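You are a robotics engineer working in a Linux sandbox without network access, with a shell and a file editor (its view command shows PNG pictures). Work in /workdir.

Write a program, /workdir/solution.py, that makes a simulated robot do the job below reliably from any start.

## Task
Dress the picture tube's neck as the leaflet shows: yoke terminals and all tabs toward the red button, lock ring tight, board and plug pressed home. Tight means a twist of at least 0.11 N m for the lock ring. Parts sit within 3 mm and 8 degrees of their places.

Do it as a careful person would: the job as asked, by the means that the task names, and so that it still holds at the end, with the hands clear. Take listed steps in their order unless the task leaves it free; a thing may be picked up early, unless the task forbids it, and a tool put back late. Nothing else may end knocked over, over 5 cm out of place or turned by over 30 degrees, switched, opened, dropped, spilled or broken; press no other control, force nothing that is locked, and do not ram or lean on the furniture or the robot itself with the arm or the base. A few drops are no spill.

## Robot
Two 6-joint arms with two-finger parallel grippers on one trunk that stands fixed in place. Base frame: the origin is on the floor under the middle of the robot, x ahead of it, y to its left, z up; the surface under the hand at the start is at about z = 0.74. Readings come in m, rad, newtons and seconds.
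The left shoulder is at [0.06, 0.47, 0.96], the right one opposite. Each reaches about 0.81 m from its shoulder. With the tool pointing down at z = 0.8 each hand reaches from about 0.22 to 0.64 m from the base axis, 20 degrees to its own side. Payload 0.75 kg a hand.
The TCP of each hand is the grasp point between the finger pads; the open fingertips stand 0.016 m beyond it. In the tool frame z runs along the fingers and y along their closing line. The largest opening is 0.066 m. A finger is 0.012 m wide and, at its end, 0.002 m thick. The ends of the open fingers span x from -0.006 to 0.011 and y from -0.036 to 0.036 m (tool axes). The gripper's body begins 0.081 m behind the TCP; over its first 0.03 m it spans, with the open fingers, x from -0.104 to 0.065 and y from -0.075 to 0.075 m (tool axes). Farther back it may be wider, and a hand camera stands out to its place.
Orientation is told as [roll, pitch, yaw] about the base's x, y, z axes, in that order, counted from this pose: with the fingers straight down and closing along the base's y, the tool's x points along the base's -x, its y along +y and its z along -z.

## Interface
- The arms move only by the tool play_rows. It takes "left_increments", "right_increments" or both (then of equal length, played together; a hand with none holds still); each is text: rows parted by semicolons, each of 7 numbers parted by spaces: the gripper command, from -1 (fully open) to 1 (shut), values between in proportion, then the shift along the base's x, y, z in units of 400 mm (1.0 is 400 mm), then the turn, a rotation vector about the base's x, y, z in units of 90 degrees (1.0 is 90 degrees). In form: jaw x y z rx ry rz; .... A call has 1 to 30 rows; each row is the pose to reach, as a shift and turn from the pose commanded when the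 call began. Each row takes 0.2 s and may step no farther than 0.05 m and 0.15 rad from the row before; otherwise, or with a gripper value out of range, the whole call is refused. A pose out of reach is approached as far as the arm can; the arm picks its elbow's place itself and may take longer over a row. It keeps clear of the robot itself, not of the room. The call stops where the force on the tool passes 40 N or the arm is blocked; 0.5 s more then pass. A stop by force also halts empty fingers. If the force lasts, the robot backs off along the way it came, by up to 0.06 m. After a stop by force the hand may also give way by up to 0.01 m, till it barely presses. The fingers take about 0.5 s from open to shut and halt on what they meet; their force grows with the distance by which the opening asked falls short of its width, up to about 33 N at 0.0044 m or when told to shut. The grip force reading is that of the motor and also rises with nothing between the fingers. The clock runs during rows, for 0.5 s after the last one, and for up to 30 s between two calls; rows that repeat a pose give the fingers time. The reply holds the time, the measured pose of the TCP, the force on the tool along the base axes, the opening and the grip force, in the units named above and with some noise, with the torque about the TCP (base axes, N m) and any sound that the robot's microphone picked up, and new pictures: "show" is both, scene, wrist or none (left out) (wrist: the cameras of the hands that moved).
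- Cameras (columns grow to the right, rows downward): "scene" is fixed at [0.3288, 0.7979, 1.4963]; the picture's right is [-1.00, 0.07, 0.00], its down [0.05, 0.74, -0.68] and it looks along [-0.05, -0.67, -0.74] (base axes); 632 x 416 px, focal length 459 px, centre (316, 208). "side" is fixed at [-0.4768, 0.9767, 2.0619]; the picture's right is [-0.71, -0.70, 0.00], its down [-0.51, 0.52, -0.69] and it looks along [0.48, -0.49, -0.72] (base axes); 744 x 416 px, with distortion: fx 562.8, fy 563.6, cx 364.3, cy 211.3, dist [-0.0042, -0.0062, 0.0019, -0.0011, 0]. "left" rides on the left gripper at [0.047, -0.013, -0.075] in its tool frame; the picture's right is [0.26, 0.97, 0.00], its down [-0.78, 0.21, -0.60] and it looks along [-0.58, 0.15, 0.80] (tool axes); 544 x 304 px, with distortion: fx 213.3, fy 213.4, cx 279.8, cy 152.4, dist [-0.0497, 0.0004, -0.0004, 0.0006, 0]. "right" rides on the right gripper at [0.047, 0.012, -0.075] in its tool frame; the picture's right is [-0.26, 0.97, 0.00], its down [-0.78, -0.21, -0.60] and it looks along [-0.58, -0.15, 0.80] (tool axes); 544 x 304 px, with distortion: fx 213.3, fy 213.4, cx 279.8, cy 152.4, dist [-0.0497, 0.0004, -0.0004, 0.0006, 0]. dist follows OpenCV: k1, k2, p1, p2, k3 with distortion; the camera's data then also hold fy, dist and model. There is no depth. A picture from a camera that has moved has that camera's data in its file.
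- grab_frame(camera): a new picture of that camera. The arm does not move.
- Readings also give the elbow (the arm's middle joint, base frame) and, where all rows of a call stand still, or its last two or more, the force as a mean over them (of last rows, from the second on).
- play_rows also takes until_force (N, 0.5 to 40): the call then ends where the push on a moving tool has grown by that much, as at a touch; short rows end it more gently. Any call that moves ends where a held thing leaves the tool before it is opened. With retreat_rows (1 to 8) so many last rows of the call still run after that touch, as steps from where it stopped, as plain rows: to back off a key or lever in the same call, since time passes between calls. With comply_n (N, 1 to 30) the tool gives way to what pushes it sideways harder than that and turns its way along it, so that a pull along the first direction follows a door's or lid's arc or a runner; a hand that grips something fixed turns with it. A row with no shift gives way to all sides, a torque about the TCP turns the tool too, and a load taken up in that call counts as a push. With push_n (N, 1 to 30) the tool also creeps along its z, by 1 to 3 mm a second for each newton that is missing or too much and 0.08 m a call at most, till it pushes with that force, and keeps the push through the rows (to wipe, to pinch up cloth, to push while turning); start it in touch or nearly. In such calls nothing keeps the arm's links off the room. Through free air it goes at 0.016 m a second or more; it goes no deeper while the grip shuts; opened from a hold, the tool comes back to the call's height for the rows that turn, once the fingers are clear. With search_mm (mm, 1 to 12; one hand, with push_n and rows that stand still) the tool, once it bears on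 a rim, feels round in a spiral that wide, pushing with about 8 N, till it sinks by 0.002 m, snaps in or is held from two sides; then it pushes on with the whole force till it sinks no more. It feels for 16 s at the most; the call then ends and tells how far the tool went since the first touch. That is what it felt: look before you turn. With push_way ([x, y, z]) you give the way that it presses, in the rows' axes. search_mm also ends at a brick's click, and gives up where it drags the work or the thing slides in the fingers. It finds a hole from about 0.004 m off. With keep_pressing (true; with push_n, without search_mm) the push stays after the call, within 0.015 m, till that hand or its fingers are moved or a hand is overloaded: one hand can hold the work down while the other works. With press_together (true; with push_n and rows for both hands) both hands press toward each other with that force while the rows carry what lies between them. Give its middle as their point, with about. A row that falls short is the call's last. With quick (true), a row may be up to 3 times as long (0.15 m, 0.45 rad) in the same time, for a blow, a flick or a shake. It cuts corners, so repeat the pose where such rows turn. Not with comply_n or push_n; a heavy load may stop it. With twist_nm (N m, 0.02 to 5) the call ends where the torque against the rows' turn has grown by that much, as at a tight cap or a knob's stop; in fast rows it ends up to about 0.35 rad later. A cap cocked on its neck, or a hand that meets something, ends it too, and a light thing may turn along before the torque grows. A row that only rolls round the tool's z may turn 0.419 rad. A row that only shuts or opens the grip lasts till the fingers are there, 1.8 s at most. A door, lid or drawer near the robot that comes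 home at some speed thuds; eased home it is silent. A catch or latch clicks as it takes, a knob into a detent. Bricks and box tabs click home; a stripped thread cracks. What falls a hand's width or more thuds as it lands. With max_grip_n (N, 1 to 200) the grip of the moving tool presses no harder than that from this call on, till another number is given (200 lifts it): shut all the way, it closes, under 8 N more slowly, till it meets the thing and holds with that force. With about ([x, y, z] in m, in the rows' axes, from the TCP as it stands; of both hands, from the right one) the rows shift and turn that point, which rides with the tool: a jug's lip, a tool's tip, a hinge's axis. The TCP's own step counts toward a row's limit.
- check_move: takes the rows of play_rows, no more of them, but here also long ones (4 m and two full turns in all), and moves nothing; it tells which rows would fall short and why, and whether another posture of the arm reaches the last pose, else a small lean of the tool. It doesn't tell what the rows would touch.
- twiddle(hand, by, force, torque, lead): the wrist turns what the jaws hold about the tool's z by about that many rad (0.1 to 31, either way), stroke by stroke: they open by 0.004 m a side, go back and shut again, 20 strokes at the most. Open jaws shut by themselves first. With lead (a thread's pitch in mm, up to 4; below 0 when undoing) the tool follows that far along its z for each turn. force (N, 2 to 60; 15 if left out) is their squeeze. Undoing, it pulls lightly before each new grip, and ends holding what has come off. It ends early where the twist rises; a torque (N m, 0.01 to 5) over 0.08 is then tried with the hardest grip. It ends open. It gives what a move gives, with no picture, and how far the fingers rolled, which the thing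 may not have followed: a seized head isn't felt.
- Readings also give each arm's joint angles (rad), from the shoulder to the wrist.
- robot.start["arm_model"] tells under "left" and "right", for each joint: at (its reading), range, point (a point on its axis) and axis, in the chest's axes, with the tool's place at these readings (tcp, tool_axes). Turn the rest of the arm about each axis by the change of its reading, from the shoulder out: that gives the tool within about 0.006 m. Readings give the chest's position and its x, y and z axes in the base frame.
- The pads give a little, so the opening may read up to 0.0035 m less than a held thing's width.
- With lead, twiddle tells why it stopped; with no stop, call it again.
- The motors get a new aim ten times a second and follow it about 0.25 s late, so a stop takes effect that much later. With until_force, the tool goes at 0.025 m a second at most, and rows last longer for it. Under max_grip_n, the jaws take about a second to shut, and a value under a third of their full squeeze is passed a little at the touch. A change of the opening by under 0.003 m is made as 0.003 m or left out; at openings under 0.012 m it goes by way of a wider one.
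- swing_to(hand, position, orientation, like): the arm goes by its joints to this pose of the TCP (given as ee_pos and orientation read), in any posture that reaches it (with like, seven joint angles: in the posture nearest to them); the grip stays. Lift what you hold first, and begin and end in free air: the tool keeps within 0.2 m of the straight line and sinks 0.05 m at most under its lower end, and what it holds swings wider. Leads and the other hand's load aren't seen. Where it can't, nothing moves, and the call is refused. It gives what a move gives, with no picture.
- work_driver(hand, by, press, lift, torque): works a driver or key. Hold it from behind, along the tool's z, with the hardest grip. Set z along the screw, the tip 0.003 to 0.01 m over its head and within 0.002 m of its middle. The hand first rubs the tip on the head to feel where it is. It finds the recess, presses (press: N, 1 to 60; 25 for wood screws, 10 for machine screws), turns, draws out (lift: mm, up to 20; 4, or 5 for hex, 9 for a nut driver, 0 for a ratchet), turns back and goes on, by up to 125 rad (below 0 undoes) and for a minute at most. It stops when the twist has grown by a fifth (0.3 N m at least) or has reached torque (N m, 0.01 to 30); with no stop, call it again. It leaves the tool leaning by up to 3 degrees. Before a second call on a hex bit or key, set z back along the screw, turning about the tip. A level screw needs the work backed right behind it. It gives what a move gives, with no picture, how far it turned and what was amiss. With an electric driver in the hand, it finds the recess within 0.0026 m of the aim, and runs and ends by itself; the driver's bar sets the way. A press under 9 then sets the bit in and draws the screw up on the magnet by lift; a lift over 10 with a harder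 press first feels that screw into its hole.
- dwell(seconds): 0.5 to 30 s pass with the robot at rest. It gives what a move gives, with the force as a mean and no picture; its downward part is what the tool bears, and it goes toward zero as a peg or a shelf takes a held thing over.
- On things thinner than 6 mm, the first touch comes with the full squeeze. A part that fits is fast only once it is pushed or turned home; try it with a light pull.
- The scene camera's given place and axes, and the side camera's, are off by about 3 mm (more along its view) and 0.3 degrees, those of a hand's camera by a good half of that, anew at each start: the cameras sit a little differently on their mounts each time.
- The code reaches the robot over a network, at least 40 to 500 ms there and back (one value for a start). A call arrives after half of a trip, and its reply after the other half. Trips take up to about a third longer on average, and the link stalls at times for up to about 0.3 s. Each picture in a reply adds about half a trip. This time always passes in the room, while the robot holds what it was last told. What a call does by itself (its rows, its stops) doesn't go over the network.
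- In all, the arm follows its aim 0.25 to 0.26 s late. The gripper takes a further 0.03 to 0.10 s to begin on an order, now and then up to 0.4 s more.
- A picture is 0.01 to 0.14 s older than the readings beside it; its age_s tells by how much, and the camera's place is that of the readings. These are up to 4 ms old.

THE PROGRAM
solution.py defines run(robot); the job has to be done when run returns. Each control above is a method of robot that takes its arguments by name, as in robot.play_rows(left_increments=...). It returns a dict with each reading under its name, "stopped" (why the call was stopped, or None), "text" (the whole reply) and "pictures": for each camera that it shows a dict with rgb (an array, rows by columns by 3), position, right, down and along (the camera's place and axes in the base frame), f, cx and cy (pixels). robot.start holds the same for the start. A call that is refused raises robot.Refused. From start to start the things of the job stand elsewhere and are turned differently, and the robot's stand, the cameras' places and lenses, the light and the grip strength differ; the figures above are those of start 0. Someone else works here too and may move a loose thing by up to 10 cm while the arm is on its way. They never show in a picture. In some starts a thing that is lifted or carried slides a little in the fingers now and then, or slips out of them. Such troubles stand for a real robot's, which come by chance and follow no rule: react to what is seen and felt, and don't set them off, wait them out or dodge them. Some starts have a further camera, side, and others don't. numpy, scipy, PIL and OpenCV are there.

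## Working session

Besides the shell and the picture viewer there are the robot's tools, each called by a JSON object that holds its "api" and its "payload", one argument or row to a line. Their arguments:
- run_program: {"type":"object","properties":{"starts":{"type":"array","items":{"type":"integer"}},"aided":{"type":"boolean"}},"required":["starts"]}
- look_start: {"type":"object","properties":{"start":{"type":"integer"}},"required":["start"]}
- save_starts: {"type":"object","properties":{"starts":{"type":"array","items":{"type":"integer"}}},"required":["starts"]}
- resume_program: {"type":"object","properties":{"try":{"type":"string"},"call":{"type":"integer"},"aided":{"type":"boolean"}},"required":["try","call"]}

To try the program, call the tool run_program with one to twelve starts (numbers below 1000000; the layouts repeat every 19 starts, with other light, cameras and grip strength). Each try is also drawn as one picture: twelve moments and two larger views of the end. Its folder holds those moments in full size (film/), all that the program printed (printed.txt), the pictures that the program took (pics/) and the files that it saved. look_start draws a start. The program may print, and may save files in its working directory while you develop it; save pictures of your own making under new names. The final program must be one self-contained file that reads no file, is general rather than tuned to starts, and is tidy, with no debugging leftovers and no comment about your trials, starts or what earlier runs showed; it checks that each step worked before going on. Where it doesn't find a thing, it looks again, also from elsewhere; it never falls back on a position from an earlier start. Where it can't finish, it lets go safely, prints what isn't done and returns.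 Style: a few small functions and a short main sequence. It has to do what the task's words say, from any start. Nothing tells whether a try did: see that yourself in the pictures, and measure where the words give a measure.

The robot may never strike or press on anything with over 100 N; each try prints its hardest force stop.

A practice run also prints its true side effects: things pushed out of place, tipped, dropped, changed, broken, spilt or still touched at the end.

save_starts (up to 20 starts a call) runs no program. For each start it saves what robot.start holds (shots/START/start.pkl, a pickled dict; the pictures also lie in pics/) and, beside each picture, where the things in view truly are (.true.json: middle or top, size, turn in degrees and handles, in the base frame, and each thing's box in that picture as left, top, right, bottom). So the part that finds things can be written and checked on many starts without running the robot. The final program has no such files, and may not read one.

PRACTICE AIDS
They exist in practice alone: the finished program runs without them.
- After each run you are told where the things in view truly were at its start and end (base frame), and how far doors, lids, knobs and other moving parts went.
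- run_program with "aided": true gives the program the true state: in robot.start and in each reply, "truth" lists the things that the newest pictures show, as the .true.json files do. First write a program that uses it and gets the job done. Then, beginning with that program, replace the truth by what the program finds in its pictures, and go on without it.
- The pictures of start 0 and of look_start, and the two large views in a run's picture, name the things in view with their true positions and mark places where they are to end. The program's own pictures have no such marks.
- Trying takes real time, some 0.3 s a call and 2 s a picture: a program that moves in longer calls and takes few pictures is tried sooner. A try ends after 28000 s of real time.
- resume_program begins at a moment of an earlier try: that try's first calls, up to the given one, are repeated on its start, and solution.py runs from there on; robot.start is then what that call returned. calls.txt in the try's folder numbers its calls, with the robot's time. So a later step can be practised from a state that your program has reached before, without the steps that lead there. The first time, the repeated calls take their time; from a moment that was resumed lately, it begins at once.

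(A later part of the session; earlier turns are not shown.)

```bash
cd /workdir; cat src/30_vision.py src/40_map.py
```

```text
# ---------------------------------------------------------------- seeing

# Colours are told by the logarithms of red / green, of green / blue and of the brightness.
# Hues: angle, its spread, least strength. Greys: least and most brightness, least red / green, most strength.
HUES = {"red": (8, 20, 0.6), "orange": (54, 14, 0.8), "yellow": (84, 13, 0.8), "green": (135, 20, 0.3),
        "blue": (-132, 25, 0.42), "wood": (66, 20, 0.4), "brass": (70, 20, 0.33), "copper": (38, 20, 0.3),
        "felt": (115, 30, 0.25)}
GREYS = {"black": (0, 4.25, -0.1, 0.15), "dark": (0, 4.0, -1, 0.3), "slate": (3.4, 4.45, -0.09, 0.15),
         "grey": (3.9, 5.15, -0.09, 0.15), "glass": (4.35, 6, -0.13, 0.17), "cream": (4.4, 6, -0.07, 0.26),
         "white": (4.4, 6, -0.1, 0.2), "pale": (4, 6, -0.09, 0.17), "shade": (0, 4.15, -1, 0.45)}
ALIKE = ["grey", "glass", "cream", "white", "pale"]  # an edge between two of these need not show
MAT_COLOUR = np.array([96, 102, 98])
EDGE_NOISE = 0.6


def tones(rgb):
    red, green, blue = np.moveaxis(np.log(rgb + 6), -1, 0)
    return red - green - 0.12, green - blue - 0.12, (red + green + blue) / 3


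def likeness(rgb, colour):
    """How well colours match a named one, from 0 to 1."""
    a, b, light = tones(rgb)
    if colour in HUES:
        hue, spread, least = HUES[colour]
        off = abs(wrap(np.arctan2(b, a) - hue * DEG)) / DEG
        return ramp(off, spread * 1.4, spread * 0.7) * ramp(np.hypot(a, b), least * 0.75, least * 1.15)
    if colour in GREYS:
        low, high, warm, most = GREYS[colour]
        bright = ramp(light, 4.3, 5.25) if colour == "white" else ramp(np.minimum(light - low, high - light), -0.15, 0.15)
        return bright * ramp(a, warm - 0.035, warm + 0.035) * ramp(np.hypot(a, b), most + 0.05, most - 0.05)
    return 0 * light


def balanced(rgb, samples):
    """A picture scaled so that the job board has its usual colour. samples: the board's pixels in this camera so far."""
    pixels = rgb[::9, ::9].reshape(-1, 3)
    a, b, light = tones(pixels)
    samples.append(pixels[(abs(a + 0.21) < 0.11) & (abs(b + 0.11) < 0.12) & (abs(light - 4.65) < 0.45)])
    pixels = np.concatenate(samples[:12])
    return rgb * (MAT_COLOUR / np.median(pixels, 0)).astype(np.float32) if len(pixels) > 50 else rgb


class View:
    """A picture with its lens. Points and poses given to it are in the camera's frame."""

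    def __init__(self, picture, arm=None):
        self.arm, self.q = arm, arm and arm.q
        self.pose = arm.camera_at(self.q) if arm else camera_pose(picture)
        self.focal = np.array([picture["f"], picture.get("fy", picture["f"])])
        self.centre = np.array([picture["cx"], picture["cy"]])
        self.lens = picture.get("dist", np.zeros(5))
        rgb = balanced(cv2.GaussianBlur(picture["rgb"].astype(np.float32), (0, 0), 0.7), arm.tints if arm else [])
        self.image = np.dstack([rgb, np.ones(rgb.shape[:2], np.float32)])

    def hide(self, shape, pose):
        """Mark the part of the picture that a shape covers as unseen."""
        rows, columns = self.image.shape[:2]
        flat = (np.stack(np.meshgrid(np.arange(1, columns, 3), np.arange(1, rows, 3)), -1) - self.centre) / self.focal
        straight = flat
        for _ in range(3):
            straight = flat / (1 + self.lens[0] * np.square(straight).sum(-1, keepdims=True))
        rays = np.dstack([straight, np.ones(flat.shape[:2])])
        free = np.isinf(cast(rays.reshape(-1, 3), [(shape, pose)])[0]).reshape(flat.shape[:2])
        self.image[..., 3] *= cv2.resize(free.astype(np.float32), (columns, rows))

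    def project(self, points):
        flat = points[..., :2] / np.maximum(points[..., 2:], MM)
        k1, k2, p1, p2, k3 = self.lens
        r = np.minimum(np.square(flat).sum(-1, keepdims=True), 4)
        scale = 1 + r * (k1 + r * (k2 + r * k3)) + 2 * (flat @ [p2, p1])[..., None]
        return (flat * scale + r * [p2, p1]) * self.focal + self.centre

    def sample(self, pixels):
        """Colours at a grid of pixels, and whether they are seen."""
        values = cv2.remap(self.image, np.clip(pixels, -9, 9999).astype(np.float32), None, cv2.INTER_LINEAR)
        return values[..., :3], values[..., 3] > 0.9


def match(view, shape, guesses, plane, reach):
    """Slide each guess over a plane, up to reach either way: its best score by colours, and its pose there."""
    points = apply(guesses[::3], shape.points).reshape(-1, 3)
    shadow = points * (spot(plane) @ plane[:3, 2] / (points @ plane[:3, 2]))[:, None]
    half = min(abs(apply(inverse(plane), shadow)).max(), 1.6 * shape.size) + 6 * MM
    cells = 18 if reach > half / 2 else 30
    step, rim, side = half / cells, int(reach / half * cells) + 1, 2 * cells + 1
    ticks = np.arange(-cells - rim, cells + rim + 1) * step
    grid = np.stack(np.meshgrid(ticks, ticks, indexing="ij"), -1) @ plane[:3, :2].T + spot(plane)
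    rgb, seen = view.sample(view.project(grid))
    likes = {colour: likeness(rgb, colour) * seen for colour in shape.colours}
    if max(like.sum() for like in likes.values()) < 0.03 * side ** 2:
        return np.zeros(len(guesses)), guesses
    rays = grid[rim:-rim, rim:-rim].reshape(-1, 3)
    colours = np.array([cast(rays, [(shape, guess)])[1] for guess in guesses]).reshape(-1, side, side)
    scores, weights = 0.0, 1e-6
    for colour, like in likes.items():
        inside = colours == colour
        around = ndimage.maximum_filter(inside, (1, *[1 + 2 * (cells // 9)] * 2)) & ~inside
        within, beside = np.split(mean_under(like, seen, np.concatenate([inside, around])), 2, axis=1)
        weight = np.sqrt(inside.sum((1, 2)))
        scores, weights = scores + weight * (within - beside), weights + weight.mean()
    places = np.column_stack(np.divmod(scores.argmax(0), 2 * rim + 1))
    return scores.max(0) / weights, shifted(guesses, (places - rim) * step @ plane[:3, :2].T)


def mean_under(values, seen, masks):
    """Mean of the seen values under each mask, for every place of the mask."""
    masks = masks.astype(np.float32)
    total, count = (np.array([cv2.matchTemplate(image.astype(np.float32), mask, cv2.TM_CCORR).ravel() for mask in masks]).T
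                    for image in (values, seen))
    return total / np.maximum(count, 0.7 * masks.sum((1, 2)) + 1e-6)


def expected_edges(view, shape, pose, others):
    """Points of a shape where the colour should change. With each: whether it is on a lower rim, whether on a
    round solid, its pixel, the edge's normal there, and the colours before and after."""
    eye = spot(inverse(pose))
    rows = []
    for solid in (solid for solid in shape.solids if solid.rounding is not None):
        for points, along in solid.edges(eye, max(2.5 * length(eye - shape.level * Z) / view.focal[0], MM)):
            across = unit(np.cross(points - eye, along))
            square = np.where(along[:, 2] > 0.5, abs(across).sum(1) if isinstance(solid, Block) else 1,
                              abs(across[:, 2]) + length(across[:, :2]))
            rows.append(np.column_stack([points, along, across, solid.rounding * MM * (square - 1),
                                         points[:, 2] < solid.low + 1e-6, np.full(len(points), isinstance(solid, Pipe))]))
    points, along, across, cut, lower, circular = np.hsplit(np.concatenate(rows), [3, 6, 9, 10, 11])
    reach = length(points - eye)
    (deep_a, a), (deep_b, b) = (cast(apply(pose, points + sign * across * reach[:, None] / view.focal[0]),
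                                     [(shape, pose), *others]) for sign in (-0.4, 0.4))
    points = points + across * cut * np.clip(30 * (np.minimum(deep_a, 2) - np.minimum(deep_b, 2)), -1, 1)[:, None]
    pixels, ahead, aside = (view.project(apply(pose, points + 0.1 * MM * way)) for way in (0, along, across))
    normals = unit(ahead - pixels)[:, ::-1] * [-1, 1]
    normals *= np.sign(((aside - pixels) * normals).sum(1))[:, None]
    keep = (a != b) & (np.maximum(deep_a, deep_b) > 1 - MM / reach)
    keep &= view.sample(pixels[:, None] + normals[:, None] * np.array([[-3], [3]]))[1].all(1)
    return [values[keep] for values in (points, lower, circular, pixels, normals, a, b)]


def find_edges(view, pixels, normals, before, after, width):
    """How far along each normal the one colour turns into the other, and whether it does."""
    ticks = np.arange(-width - 3, width + 3.1, 0.5)
    rgb, seen = view.sample(pixels[:, None] + normals[:, None] * ticks[:, None])
    profile = np.zeros(seen.shape)
    for colour in {*before, *after}:
        profile += likeness(rgb, colour) * (1.0 * (before == colour) - (after == colour))[:, None]
    total, middle = np.cumsum(profile, 1), np.arange(6, len(ticks) - 6)
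    first, second = (total[:, middle - 1] - total[:, middle - 6]) / 5, (total[:, middle + 5] - total[:, middle]) / 5
    contrast = length(np.log(rgb[:, middle - 3] + 6) - np.log(rgb[:, middle + 3] + 6))
    grey = np.isin([before, after], ["grey", "pale"]).any(0)[:, None] * np.maximum(first, -second)
    steps = first - second + 0.3 * (1 + grey) * ramp(contrast, 0.1, 0.7) - 0.15 * abs(ticks[middle]) / width
    steps *= seen[:, middle - 4] & seen[:, middle + 4]
    rough = ticks[middle[steps.argmax(1)]]
    fine = rough
    for _ in range(2):
        rgb = view.sample(pixels[:, None] + normals[:, None] * (fine[:, None] + np.arange(-2.5, 2.6, 0.5))[..., None])[0]
        change = rgb[:, :1] - rgb[:, -1:]
        share = np.clip(((rgb - rgb[:, -1:]) * change).sum(2) / (np.square(change).sum(2) + 1e-6), 0, 1)
        fine = fine - 2.5 + (share[:, 1:] + share[:, :-1]).sum(1) / 4
    return fine, (steps.max(1) > 0.35) & (abs(fine - rough) < 1.8) & (length(change[:, 0]) > 9)


@dataclass
class Sighting:
    """A pose in a camera's frame. For a nudge of it, base + slope @ nudge is the misfit to the picture."""
    arm: "Arm"
    q: np.ndarray
    pose: np.ndarray
    base: np.ndarray
    slope: np.ndarray
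    count: int  # edge points that the picture bears out
    share: float  # the same as a share of those that should show

    def misfit(self, view, pose):
        """The misfit for a pose in the base frame."""
        return self.base + offset(view.pose @ self.pose, pose) @ self.slope.T


def fit(view, shape, guess, spread, pivot, others=(), widths=(5, 3, 2)):
    """Fit a shape's edges to the picture. spread: how far off the guess may be, in the pivot's frame on the shape."""
    state, spread = np.zeros(8), np.append(spread, [0.3, 0.6])

    def placed(change):
        return guess @ pivot @ nudge(change) @ inverse(pivot)

    def misfit(poses, extras):
        """Edges look a little swollen, and dark lower rims a little high: two extra unknowns."""
        local = np.where(circular, points @ turn(Z, heading(inverse(pose) @ poses)), points)
        model = view.project(apply(poses, local + lower * MM * Z * (0.5 + extras[:, 1, None, None])))
        return ((model - pixels) * normals).sum(-1) + extras[:, :1] * outward

    for width in widths:
        pose = placed(state)
        points, lower, circular, pixels, normals, before, after = expected_edges(view, shape, pose, others)
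        if len(points) < 12:
            return None
        shift, found = find_edges(view, pixels, normals, before, after, width)
        if found.sum() < 10:
            return None
        due = (found | ~(np.isin(before, ALIKE) & np.isin(after, ALIKE))).sum()
        outward = (1.0 * np.isin(before, shape.colours) - np.isin(after, shape.colours))[found]
        pixels = pixels + normals * shift[:, None]
        points, lower, circular, pixels, normals = (v[found] for v in (points, lower, circular, pixels, normals))
        for scale in (width / 2, width / 3, width / 5):
            errors, slopes = linearise(lambda step: misfit(placed(state + step), (state + step)[:, 6:]), 8)
            weights = 1 / np.hypot(1, errors / scale) / EDGE_NOISE
            state -= np.linalg.lstsq(np.vstack([slopes * weights[:, None], np.diag(1 / spread)]),
                                     np.append(errors * weights, state / spread), rcond=None)[0]
    best = placed(state)
    errors, slopes = linearise(lambda step: misfit(best @ nudge(step[:, 2:]), state[6:] + step[:, :2]), 8)
    prior = np.column_stack([np.eye(2, 8), state[6:]]) / spread[6:, None]
    root = np.linalg.qr(np.vstack([np.column_stack([slopes, errors]) * weights[:, None], prior]), "r")[2:8, 2:]
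    count = (abs(errors) < 0.9).sum()
    return Sighting(view.arm, view.q, best, *blurred(root, best, points.mean(0), 0.008 if circular.any() else 0.025),
                    count, count / due)


def blurred(root, pose, middle, scale):
    """Base and slope of a fit, weakened by what the camera's pose and the shape's scale round its middle may be off."""
    ray = middle - spot(inverse(pose))
    doubt = np.diag([(0.15 * MM + 0.001 * length(ray)) ** 2] * 3 + [(0.8 * DEG) ** 2] * 3)
    doubt[:3, :3] += np.outer(ray, ray) * scale ** 2
    slope = np.hstack([root[:, :3], root[:, 3:6] + root[:, :3] @ (middle @ SKEW).reshape(3, 3)])
    root = np.linalg.solve(np.linalg.cholesky(np.eye(6) + slope @ doubt @ slope.T), root)
    return root[:, 6], root[:, :6]


def pads_seen(view, pose):
    """How much lighter than its surroundings the board is where its solder pads would be. They tell its ends apart."""
    points = SOLDER_PADS[:, None] + 3 * MM * np.array([0 * X, X, Y, -X, -Y])
    rgb, seen = view.sample(view.project(apply(inverse(view.pose) @ pose, points)))
    return np.mean(tones(rgb)[2] @ [1, -0.25, -0.25, -0.25, -0.25] * seen.all(1))


def share_seen(view, shape, pose, others):
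    """How much of a shape, posed in the base frame, is near enough, in the picture and not behind other things."""
    points = apply(inverse(view.pose) @ pose, shape.points[::1 + len(shape.points) // 60])
    if view.arm and length(points).min() > 0.38:
        return 0.0
    return np.mean(view.sample(view.project(points)[None])[1][0] & (cast(points, others)[0] > 0.97))

# ---------------------------------------------------------------- where things are

MAT = 0.748
LEVELS = MAT + np.array([0, 8, -8]) * MM  # the job board, the rests on it, the table beside it
FLAT = np.array([60 * MM, 60 * MM, 0.2 * MM, 0.2 * DEG, 0.2 * DEG, 1.0])
LOOSE = np.array([60 * MM, 60 * MM, 8 * MM, 15 * DEG, 15 * DEG, 1.0])


def lying(name):
    """How a thing lies on a spot at the origin."""
    return frame((-8 * MM, 0, 6 * MM), turn(Y, np.pi / 2)) if name == "plug" else frame()


@functools.cache
def attitudes(name):
    """Rotations that cover all the ways in which a thing could lie. Rings look the same upside down."""
    shape, step = SHAPES[name], 22.5 * DEG
    return np.array([turn(Z, toward) @ turn(Y, tip) @ turn(Z, spin)
                     for tip in np.arange(5 if shape.height < 13 * MM else 9) * step
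                     for toward in np.linspace(0, 2 * np.pi, 1 + int(15.5 * np.sin(tip) + 0.01), endpoint=False)
                     for spin in np.arange(0, max(shape.period, step) - 1e-6, step)])


@dataclass(eq=False)
class Mark:
    """A thing at rest, seen in one picture or more. spread: how far it may be from the expected pose."""
    name: str
    pose: np.ndarray
    expected: np.ndarray
    spread: np.ndarray
    sightings: list = field(default_factory=list)
    votes: np.ndarray = 0.0  # how well the pictures so far agree with each way that it might be turned
    examined: bool = False  # whether close pictures have settled how it lies
    home: bool = False  # whether it has been screwed or pressed home

    @property
    def shape(self):
        return SHAPES[self.name]

    @property
    def middle(self):
        return spot(self.pose @ frame(self.shape.level * Z))

    def note(self, sighting):
        """Keep a sighting in place of any from the same spot, and only so many in all."""
        kept = [s for s in self.sightings if s.arm is not sighting.arm or abs(s.q - sighting.q).max() > 0.04]
        self.sightings = kept[:8] + kept[8:][-8:] + [sighting]

    def reset(self, pose):
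        """Start afresh at another pose."""
        self.pose, self.expected, self.sightings = pose, pose, []

    def seen_in(self, view):
        return any(sighting.q is view.q for sighting in self.sightings)

    def lay_flat(self):
        """Take the thing to lie flat from now on, if it nearly does on one of the known levels."""
        foot = self.pose @ inverse(lying(self.name))
        level = LEVELS[abs(LEVELS - foot[2, 3]).argmin()]
        if abs(level - foot[2, 3]) < 3.5 * MM and slant(foot) < 6 * DEG:
            self.expected, self.spread = upright([*foot[:2, 3], level], heading(foot)) @ lying(self.name), FLAT


def level_offset(mark, pose):
    """Like offset, but in level axes whichever way the thing lies."""
    level = frame(spot(mark.expected))
    return offset(level, pose @ inverse(mark.expected) @ level)


def sighting_misfits(arm, pairs):
    """Misfits of (mark, sighting) pairs, and their slopes along the arm's errors and the marks' nudges."""
    marks, seen, base, slope, q = map(np.array, zip(*[(mark.pose, s.pose, s.base, s.slope, s.q) for mark, s in pairs]))

    def misfit(steps):
        cameras = arm.camera_at(q, arm.errors + steps[:, None, 6:])
        return base + (slope @ offset(cameras @ seen, marks @ nudge(steps[:, None]))[..., None])[..., 0]

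    return linearise(misfit, 6 + len(arm.errors))


def adjust(arms, marks, rounds=2):
    """Find the poses of the marks and the arms' reading errors that explain all sightings best."""
    count = len(ERROR_SPREAD)
    slots = {mark: 2 * count + 6 * i + np.arange(6) for i, mark in enumerate(marks)}
    for _ in range(rounds):
        matrix, pull = np.zeros((2 * count + 6 * len(marks),) * 2), np.zeros(2 * count + 6 * len(marks))

        def add(columns, errors, slopes, weight=1.0):
            matrix[np.ix_(columns, columns)] += weight * slopes.T @ slopes
            pull[columns] += weight * slopes.T @ errors

        for mark in marks:
            add(slots[mark], *linearise(lambda step: level_offset(mark, mark.pose @ nudge(step)) / mark.spread, 6))
        for i, arm in enumerate(arms):
            own = i * count + np.arange(count)
            add(own, arm.errors / ERROR_SPREAD, np.diag(1 / ERROR_SPREAD))
            pairs = [(mark, s) for mark in marks for s in mark.sightings if s.arm is arm]
            for (mark, _), errors, slopes in zip(pairs, *sighting_misfits(arm, pairs)) if pairs else ():
                add(np.append(slots[mark], own), errors, slopes, 1 / np.sqrt(1 + errors @ errors / 8))
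        step = -np.linalg.solve(matrix, pull)
        for i, arm in enumerate(arms):
            arm.errors = arm.errors + step[i * count:(i + 1) * count]
        for mark in marks:
            mark.pose = mark.pose @ nudge(step[slots[mark]] * [1, 1, 1, 1, 1, mark.shape.period != ROUND])
```

```bash
cd /workdir; cat src/50_bench.py src/55_ways.py
```

```text
# ---------------------------------------------------------------- the bench

ORDER = ["cushion", "yoke", "red ring", "red ring", "spacer", "blue ring", "blue ring", "spacer",
         "yellow ring", "yellow ring", "lock ring", "board", "plug"]
MAGNETS = ["red ring", "blue ring", "yellow ring"]
ON_RESTS = {"cushion", "spacer", *MAGNETS}
TILE = 0.1
TILES = np.array(list(itertools.product(np.arange(0.23, 0.6, TILE), np.arange(-0.55, 0.7, TILE), [MAT])))


class Bench:
    """What stands where, as far as the cameras have shown it."""

    def __init__(self, robot):
        self.robot = robot
        self.arms = [Arm(robot, name) for name in ("left", "right")]
        self.marks, self.loose, self.stack = [], [], []
        self.fixtures = [(PLATFORM, frame())]
        self.rough, self.setbacks, self.last_seen = True, 0, TILES.mean(0)

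    @property
    def tube(self):
        return next((mark for mark in self.stack + self.loose if mark.name == "tube"), None)

    @property
    def top(self):
        return max(mark.pose[2, 3] + mark.shape.height for mark in self.stack)

    @property
    def tall(self):
        """The loose parts that a hand could knock over."""
        return [mark for mark in self.loose if mark.name == "yoke"]

    def on_neck(self, pose):
        return length(spot(pose - self.tube.pose)[:2]) < 20 * MM

    def missing(self):
        found = [mark.name for mark in self.loose + self.stack] + [arm.held for arm in self.arms]
        return [name for name in dict.fromkeys(["tube"] + ORDER) if found.count(name) < (["tube"] + ORDER).count(name)]

    def standing(self, without=None):
        """Shapes and poses of all that stands on the table."""
        things = [(mark.shape, mark.pose) for mark in self.loose + self.stack if mark is not without]
        return things + self.fixtures + ([(SURROUNDINGS, frame(spot(self.tube.pose)))] if self.tube else [])

    def room_at(self, place, without=None):
        """How far a place on the table is from the nearest thing."""
        return min(shape.distance(pose, place[None] + 5 * MM * Z)[0] for shape, pose in self.standing(without))

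    def scenery(self, view, without=None):
        """The same in a camera's frame, with what its hand holds."""
        camera, arm = inverse(view.pose), view.arm
        held = [(SHAPES[arm.held], inverse(arm.eye) @ arm.grip)] if arm and arm.held else []
        return [(shape, camera @ pose) for shape, pose in self.standing(without)] + held

    def add(self, group, name, pose, spread, sightings=()):
        mark = Mark(name, pose, pose, spread, [s for s in sightings if s.arm])
        self.marks.append(mark)
        group.append(mark)
        return mark

    def update(self, *views):
        self.marks = [mark for mark in self.marks if mark.sightings or mark in self.loose + self.stack]
        adjust(self.arms, self.marks, 4 if self.rough else 2)
        for view in (view for view in views if view.arm):
            view.pose = view.arm.camera_at(view.q)
        for mark in self.loose:
            if mark.spread is LOOSE and len(mark.sightings) > 2 and not self.rough:
                mark.lay_flat()

    def slide(self, view, name, pose, reach, step=20 * DEG):
        """Scores by colours for a thing near a pose, for each way of turning it, and its poses."""
        shape, camera = SHAPES[name], inverse(view.pose)
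        plane = frame(spot(pose @ frame(shape.level * Z)))
        period = 2 * np.pi if name == "plug" else shape.period
        yaws = wrap(np.arange(0, period - 1e-6, step), period) if period else np.zeros(1)
        scores, poses = match(view, shape, camera @ plane @ upright(0 * Z, yaws) @ inverse(plane) @ pose, camera @ plane, reach)
        return scores, view.pose @ poses

    def best_slide(self, *arguments):
        return max(zip(*self.slide(*arguments)), key=lambda found: found[0])

    def measure(self, view, name, pose, others, flat):
        """Fit a thing that stands near a pose to a picture."""
        spread = [4 * MM, 4 * MM, 2 * MM, 2 * DEG, 2 * DEG, 10 * DEG] if flat else \
            [4 * MM, 4 * MM, 8 * MM, 8 * DEG, 8 * DEG, 10 * DEG]
        level = inverse(pose) @ frame(spot(pose @ frame(SHAPES[name].level * Z)))
        sighting = fit(view, SHAPES[name], inverse(view.pose) @ pose, spread, level, others)
        return sighting if sighting and sighting.share > 0.5 else None

    def recheck(self, view, mark):
        """Measure a loose thing anew, turn it the way that the pictures favour, or strike it off if it is gone."""
        others = self.scenery(view, mark)
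        seen = share_seen(view, mark.shape, mark.pose, others)
        if seen < 0.55:
            return
        scores, poses = self.slide(view, mark.name, mark.pose, 45 * MM if self.rough else 9 * MM)
        mark.votes = 0.8 * mark.votes + scores * (seen / length(spot(view.pose) - mark.middle)) ** 3
        best = 0 if mark.examined else mark.votes.argmax()
        flat = mark.spread is FLAT and not self.rough
        if scores[best] > 0.2 and (sighting := self.measure(view, mark.name, poses[best], others, flat)):
            if gap(mark.pose, poses[best])[1] > 30 * DEG:
                self.rough or print("   turned", mark.name, round(scores[best], 2), gap(mark.pose, poses[best])[1] / DEG)  # dev
                mark.reset(poses[best])
                mark.votes = np.roll(mark.votes, -best)
            mark.note(sighting)
        elif seen > 0.9 and scores.max() < 0.15 and not self.rough:
            self.loose.remove(mark)
            print("   lost", mark.name, scores.max())  # dev

    def observe(self, view):
        """Take in a hand's picture: measure the things in it anew, and look for those that are missing.
        Of the parts on the neck only the yoke and the uppermost are measured."""
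        for mark in list(self.loose):
            self.recheck(view, mark)
        for mark in self.stack:
            wanted = mark.name in ("tube", "yoke") or mark is self.stack[-1]
            if wanted and length(spot(view.pose) - mark.middle) < 0.4:
                if sighting := self.measure(view, mark.name, mark.pose, self.scenery(view, mark), True):
                    mark.note(sighting)
        self.update(view)
        for mark in self.loose:
            if not self.rough and mark.seen_in(view) and length(mark.sightings[-1].misfit(view, mark.pose)) > 12:
                print("   shifted", mark.name, length(mark.sightings[-1].misfit(view, mark.pose)))  # dev
                mark.sightings, mark.spread, mark.examined = mark.sightings[-1:], LOOSE, False
                self.update(view)
        wanted = [name for name in self.missing() if not self.rough or name in ["tube", *MAGNETS]]
        self.discover([view], wanted + [mark.name for mark in self.tall if not mark.seen_in(view) and not self.rough])
        return view

    def stack_shift(self, view):
        """How far beside its mapped place the tube with its parts stands, going by this picture alone."""
        slopes, errors = [np.diag(1 / np.array([1.2, 1.2, 0.8])) / MM], [np.zeros(3)]
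        for mark in self.stack:
            for s in (s for s in mark.sightings if s.q is view.q):
                errors.append(s.misfit(view, mark.pose))
                slopes.append(s.slope[:, :3] @ mark.pose[:3, :3].T)
                VERBOSE and print("      ", mark.name, round(s.share, 2), errors[-1] @ errors[-1])  # dev
        return -np.linalg.lstsq(np.vstack(slopes), np.concatenate(errors), rcond=None)[0]

    def candidates(self, view, name):
        """Poses anywhere in a picture where the colours suggest a thing."""
        for tile in TILES:
            near = not view.arm or length(tile - spot(view.pose)) < 0.43
            if near and (not self.tube or length(tile - self.tube.middle) < 0.55):
                pose = frame(tile + 8 * MM * Z * (name in ON_RESTS)) @ lying(name)
                score, pose = self.best_slide(view, name, pose, TILE / 2, np.pi)
                for _ in range(2 * (score > 0.25)):
                    score, pose = self.best_slide(view, name, pose, SHAPES[name].size / 4 + 3 * MM)
                if score > 0.4 and share_seen(view, SHAPES[name], pose, self.scenery(view)) > 0.8:
                    yield pose

    def discover(self, views, names):
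        """Search whole pictures for things. The tall yoke is believed first, then what the pictures agree on best."""
        finds = []
        for view, name in itertools.product(views, names if self.tube else {"tube"} & {*names}):
            for pose in self.candidates(view, name):
                if not any(name == find[1] and length(spot(pose - find[2])) < 10 * MM for find in finds):
                    scores = [self.best_slide(other, name, pose, 12 * MM)[0] for other in views
                              if share_seen(other, SHAPES[name], pose, self.scenery(other)) > 0.7]
                    finds += [(sum(scores) / (len(scores) + 0.2), name, pose, view)]
        wanted = set(names)
        for score, name, pose, view in sorted(finds, key=lambda find: (find[1] != "yoke", -find[0])):
            taken = any(length((mark.middle - spot(pose))[:2]) < max(mark.shape.radius, SHAPES[name].radius) / 2
                        for mark in self.loose + self.stack)
            stale = [mark for mark in self.tall if mark.name == name]
            if score > 0.33 and name in wanted and not taken and all(gap(mark.pose, pose)[0] < 0.13 for mark in stale):
                if sighting := self.measure(view, name, pose, self.scenery(view, *stale), False):
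                    self.loose = [mark for mark in self.loose if mark not in stale]
                    self.add(self.loose, name, pose, FLAT if self.rough else LOOSE, [sighting])
                    wanted -= {name} - {*self.missing()}
                    self.rough or print("   found", name, round(score, 2), spot(pose) * 1e3, heading(pose) / DEG)  # dev
                    self.update(*views)

    def fit_together(self, views, mark, pose):
        """Fit a thing to several pictures: how much they bear it out, its pose, and the sightings."""
        for _ in range(3):
            pairs = [(view, sighting) for view in views
                     if (sighting := self.measure(view, mark.name, pose, self.scenery(view, mark), False))]
            errors, slopes = linearise(lambda steps: np.hstack(
                [steps / LOOSE] + [sighting.misfit(view, pose @ nudge(steps)) for view, sighting in pairs]), 6)
            pose = pose @ nudge(-np.linalg.lstsq(slopes, errors, rcond=None)[0])
        support = sum(s.count * s.share ** 0.5 / np.hypot(1, length(s.misfit(view, pose)) / 20) for view, s in pairs)
        return support, pose, [sighting for _, sighting in pairs]

    def identify(self, views, mark):
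        """Settle how a thing lies by trying every way on close pictures."""
        shape, middle, eyes = mark.shape, mark.middle, np.array([spot(view.pose) for view in views])
        for axes, reach in ((attitudes(mark.name)[::5], 35 * MM), (attitudes(mark.name), 7 * MM)):
            scores, rays = 0, []
            for view in views:
                camera = inverse(view.pose)
                score, poses = match(view, shape, camera @ frame(middle, axes) @ frame(-shape.level * Z),
                                     camera @ frame(middle), reach)
                scores = scores + score / len(views)
                rays.append(unit(spot(poses @ frame(shape.level * Z))) @ camera[:3, :3])
            across = np.eye(3) - np.einsum("vgi,vgj->gvij", rays, rays)
            middles = middle + np.linalg.solve(across.sum(1) + 0.01 * np.eye(3),
                                               np.einsum("gvij,vj->gi", across, eyes - middle)[..., None])[..., 0]
            middle = middles[scores.argmax()]
        starts = []
        for i in np.argsort(-scores)[:60]:
            pose = frame(middles[i], axes[i]) @ frame(-shape.level * Z)
            starts += [pose] * all(gap(pose, other)[1] > 30 * DEG for other in starts)
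        trials = [self.fit_together(views, mark, pose) for pose in starts[:10]]
        VERBOSE and print("   identify", [(round(t[0]), round(t[1][2, 2], 1)) for t in trials])  # dev
        _, mark.pose, mark.sightings = max(trials, key=lambda trial: trial[0])
        if mark.name == "board":
            flips = mark.pose @ upright(0 * Z, np.array([0, np.pi]))
            pose = max(flips, key=lambda pose: sum(pads_seen(view, pose) for view in views))
            print("   pads", [round(sum(pads_seen(view, pose) for view in views), 2) for pose in flips])  # dev
            _, mark.pose, mark.sightings = self.fit_together(views, mark, pose)
        mark.expected, mark.spread, mark.examined = mark.pose, LOOSE, True
        self.update()

    def review(self, views):
        """Measure everything again, now that the arms' errors are roughly known. Forget what only one picture shows."""
        self.update(*views)
        self.rough = False
        for mark in self.marks:
            mark.sightings = []
        for mark in self.loose:
            for view in views:
                others = self.scenery(view, mark)
                if share_seen(view, mark.shape, mark.pose, others) > 0.55:
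                    mark.sightings += filter(None, [self.measure(view, mark.name, mark.pose, others, mark.spread is FLAT)])
        self.loose = [mark for mark in self.loose if mark.sightings]
        self.update()


# ---------------------------------------------------------------- ways through the room

PARK = np.array([-0.1, -0.39, 1.8, 0, 1.73, 0])
# Where the left hand goes to see the table from a safe height: x, y, yaw and lean. The right hand mirrors it.
STATIONS = [(0.32, 0.42, 0, -20), (0.40, 0.40, -70, -15), (0.30, 0.30, 40, -15), (0.36, 0.24, -30, -25),
            (0.42, 0.28, -120, -5), (0.33, 0.14, -60, 0), (0.29, 0.15, 10, -10), (0.28, 0.05, -10, 0)]
SWEEP = np.array([0.6, 0.6, 0.5, 0.2, 0.2, 0.12])  # about how far the hand moves for a radian of each joint
DETOURS = np.array([[swivel, -rise, -bend, 0, 0, 0] for swivel in (0, -0.15, 0.15)
                    for rise, bend in ((0.15, 0), (0.3, 0), (0.5, 0), (0.3, -0.2), (0.5, -0.4), (0.1, 0.2))])


def clearance(bench, arm, q, opening=None, without=None):
    """The least room that the arm has at any of these joint readings; with an opening, its fingers and load as well."""
    tool, (elbow, wrist, _) = arm.tool_at(q), arm.links(q)
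    groups = [(apply(tool, HAND.points), 2 * MM), (np.linspace(elbow, wrist, 8), 42 * MM)]
    if opening is not None:
        groups.append((apply(tool, fingers(opening).points), 0))
        if arm.held and arm.held != without:
            groups.append((apply(tool @ arm.grip, SHAPES[arm.held].points), 0))
    points = np.concatenate([group.reshape(-1, 3) for group, _ in groups])
    margins = np.concatenate([np.full(group.size // 3, margin) for group, margin in groups])
    floor = points[:, 2] - LEVELS.min()
    if bench.tube:
        floor = np.minimum(floor, JOB_BOARD.distance(frame(spot(bench.tube.pose)), points))
    least = (floor - margins + 3 * MM * (margins == 0)).min()
    for shape, pose in bench.standing(without):
        near = length(points - spot(pose)) < shape.size + 0.08
        if near.any():
            least = min(least, (shape.distance(pose, points[near]) - margins[near]).min())
    return least


def stretch(a, b):
    """Joint readings, close together, from a to b."""
    return np.linspace(a, b, 3 + int(abs(b - a) @ SWEEP / 0.02))


def route(bench, arm, goal):
    """Joint readings by way of which the arm gets to its goal with room to spare, or None."""
    @functools.cache
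    def room(q):
        return clearance(bench, arm, np.array(q), arm.width)

    def detours(q):
        lifted = arm.joints_for(shifted(arm.tool_at(q), np.outer([0.04, 0.08, 0.14, 0.2], Z)), q[3])
        options = [*lifted, *(q + DETOURS), np.r_[q[0], PARK[1:3], q[3:]], PARK]
        return [q] + [option for option in options if arm.room(option) > 0 and room(tuple(option)) > 25 * MM]

    @functools.cache
    def clear(a, b):
        path = stretch(np.array(a), np.array(b))
        if a[4] * b[4] < 0:
            return clearance(bench, arm, path, arm.width) > 70 * MM
        near_end = min(room(a), room(b), 26 * MM) - 4 * MM
        return clearance(bench, arm, path[1:-1], arm.width) > near_end and \
            (len(path) < 10 or clearance(bench, arm, path[4:-4], arm.width) > 18 * MM)

    routes = [np.array([arm.q, a, b, goal]) for a, b in itertools.product(detours(arm.q), detours(goal))]
    for stops in sorted(routes, key=lambda stops: (abs(np.diff(stops, axis=0)) @ SWEEP).sum()):
        if all(clear(*map(tuple, stops[i:i + 2])) for i in (0, 2, 1)):
            return stops[1:]
    return None


def swing_along(arm, goal):
    """Swing to the goal, in shorter parts where the tool would stray far from the straight line."""
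    if abs(goal - arm.q).max() < 0.03:
        return
    path = spot(arm.forward(stretch(arm.q, goal)))
    straight = np.linspace(path[0], path[-1], len(path))
    if length(path - straight).max() > 0.13 or path[:, 2].min() < straight[:, 2].min() - 0.025:
        swing_along(arm, (arm.q + goal) / 2)
        swing_along(arm, goal)
    elif not arm.swing(goal):
        raise Trouble(f"the {arm.name} arm was stopped: {arm.reply['stopped']}")


def travel(bench, arm, goal):
    """Take an arm to these joint readings, with the other one out of the way."""
    for other in bench.arms:
        if other is not arm and abs(other.q - PARK).max() > 0.1 and goal is not PARK:
            travel(bench, other, PARK)
    stops = route(bench, arm, goal)
    if stops is None:
        raise Trouble(f"the {arm.name} arm finds no free way")
    for stop in stops:
        swing_along(arm, stop)


def park(bench):
    for arm in bench.arms:
        travel(bench, arm, PARK)


def awkwardness(arm, q):
    """A cost for joint readings: high near the limits and near a straight wrist, endless past them."""
    room, bend = arm.room(q), abs(q[..., 4])
    return np.where((room > 0.03) & (bend > 0.15), ramp(room, 0.2, 0) ** 2 + ramp(bend, 0.45, 0.15) ** 2, np.inf)


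def cheapest(costs, surcharge, tries=400):
    """Index and amount of the lowest cost, counting a surcharge that is dear to work out. The index may be None."""
    best, least = None, np.inf
    for flat in np.argsort(costs, axis=None)[:tries]:
        index = np.unravel_index(flat, costs.shape)
        if costs[index] >= least - 0.05:
            break
        if (total := costs[index] + surcharge(index)) < least:
            best, least = index, total
    return best, least


def unless(good):
    return 0.0 if good else np.inf


def tightness(bench, arm, q, opening, without, least, roomy):
    """A cost for joint readings that bring the hand close to things, endless where the fingers have less than least."""
    slack = clearance(bench, arm, q, opening, without) - least
    if slack < 0:
        return np.inf
    room = clearance(bench, arm, q, None, without)
    return 2 * ramp(slack, 1.5 * MM, 0) + 2 * ramp(room, roomy, 3 * MM) ** 2 + unless(room > 3 * MM)


def inspect(bench, point, distance, toward, slope, arms=None):
    """Look at a point, as nearly as can be from this distance, from the side given by a heading and at a slope."""
    arms = arms or bench.arms
    yaws, leans, farther = np.meshgrid(np.arange(0, 360, 15) * DEG, np.arange(-36, 50, 12) * DEG, [0, 0.03, 0.06, 0.1])
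    sight, axes = unit(np.array([-0.27, 0, 1])), hand_axes(yaws, leans)
    q = np.array([arm.joints_for(frame(point, axes) @ frame(-spot(arm.eye) - np.multiply.outer(distance + farther, sight)))
                  for arm in arms])
    wanted = -turn(Z, toward) @ turn(Y, np.pi / 2 - slope) @ Z
    costs = 3 * angle_between(axes @ sight, wanted) ** 2 + 6 * farther + [
        awkwardness(arm, its) + 0.5 * (abs(arm.q - PARK).max() < 0.1) for arm, its in zip(arms, q)]
    best, _ = cheapest(costs, lambda i: unless(clearance(bench, arms[i[0]], q[i], arms[i[0]].width) > 20 * MM))
    if best is None:
        return None
    travel(bench, arms[best[0]], q[best])
    return bench.observe(arms[best[0]].look())


# ---------------------------------------------------------------- looking for things

def glance(bench, arm):
    return bench.observe(arm.look())


def examine(bench, mark):
    """Look at a loose thing closely from three sides and settle how it lies. It is struck off if it is not there."""
    first = np.pi / 2 * np.sign(mark.middle[1])
    views = [inspect(bench, mark.middle, 0.11 + 0.7 * mark.shape.size, first + side, 60 * DEG) for side in (0, 2.1, -2.1)]
    views = [view for view in views if view]
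    if mark in bench.loose and views:
        bench.update(*views)
        bench.identify(views, mark)
        fitted = any(other.name == mark.name and length(other.middle - mark.middle) < 2 * MM for other in bench.stack)
        if fitted or len(mark.sightings) < len(views) / 2:
            bench.loose.remove(mark)
        print("   examined", mark.name, spot(mark.pose) * 1e3, "slant %.0f" % (slant(mark.pose) / DEG), [round(s.share, 2) for s in mark.sightings])  # dev


def search(bench, name, around):
    """Look over the table bit by bit, outward from a point, till no thing of this kind is missing."""
    tube = spot(bench.tube.pose)
    grid = [tube + (x, y, 0) for x in np.arange(-0.2, 0.21, 0.05) for y in np.arange(-0.45, 0.46, 0.05)]
    grid = [place for place in grid if bench.room_at(place) > -3 * MM]
    for side in (0, np.pi):
        places = sorted(grid, key=lambda place: length(place - around))
        while places and name in bench.missing():
            place = places.pop(0)
            if view := inspect(bench, place, 0.24, np.arctan2(*(place - tube)[1::-1]) + side, 70 * DEG):
                places = [place for place in places if length(place - spot(view.pose)) > 0.31 or
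                          share_seen(view, SHAPES[name], frame(place) @ lying(name), bench.scenery(view)) < 0.9]


def mind_tall(bench):
    """Before a hand goes low, see from a safe height that nothing tall has been moved."""
    for mark in bench.tall:
        inspect(bench, mark.middle, 0.22, np.pi, 70 * DEG)
        search(bench, mark.name, mark.middle)


def scan(bench, arm):
    """Pictures of an arm's half of the table from a safe height."""
    views = []
    for x, y, yaw, lean in STATIONS:
        swing_along(arm, arm.joints_for(frame((x, -arm.side * y, 0.99), hand_axes(-arm.side * yaw * DEG, lean * DEG))))
        views.append(glance(bench, arm))
    swing_along(arm, PARK)
    return views


def survey(bench):
    """Map the table, and learn the arms' reading errors on the way."""
    park(bench)
    bench.discover([View(bench.robot.grab_frame(camera="scene")["pictures"]["scene"])], ["tube"])
    views = [view for arm in bench.arms for view in scan(bench, arm)]
    bench.review(views)
    bench.discover(views, bench.missing() + ["holder"])
    bench.review(views)
    if not bench.tube:
        raise Lost("the picture tube is not to be seen")
    bench.stack.append(bench.loose.pop(bench.loose.index(bench.tube)))
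    for arm, (side, slope) in itertools.product(bench.arms, ((0.2, 30), (1.2, 55), (2, 35))):
        inspect(bench, spot(bench.tube.pose) + 0.13 * Z, 0.2, np.pi + arm.side * side, slope * DEG, [arm])
    for name in bench.missing():
        search(bench, name, spot(bench.tube.pose) + 0.2 * X)
    for mark in [mark for mark in bench.loose if mark.name == "plug"]:
        examine(bench, mark)
    for mark in list(bench.loose):
        if mark.name in ON_RESTS and mark.pose[2, 3] > MAT + 4 * MM:
            bench.fixtures.append((REST, upright([*mark.pose[:2, 3], LEVELS[1]], heading(bench.tube.pose))))
        elif mark.name == "holder":
            bench.fixtures.append((mark.shape, upright([*mark.pose[:2, 3], MAT], heading(mark.pose))))
            bench.loose.remove(mark)
```

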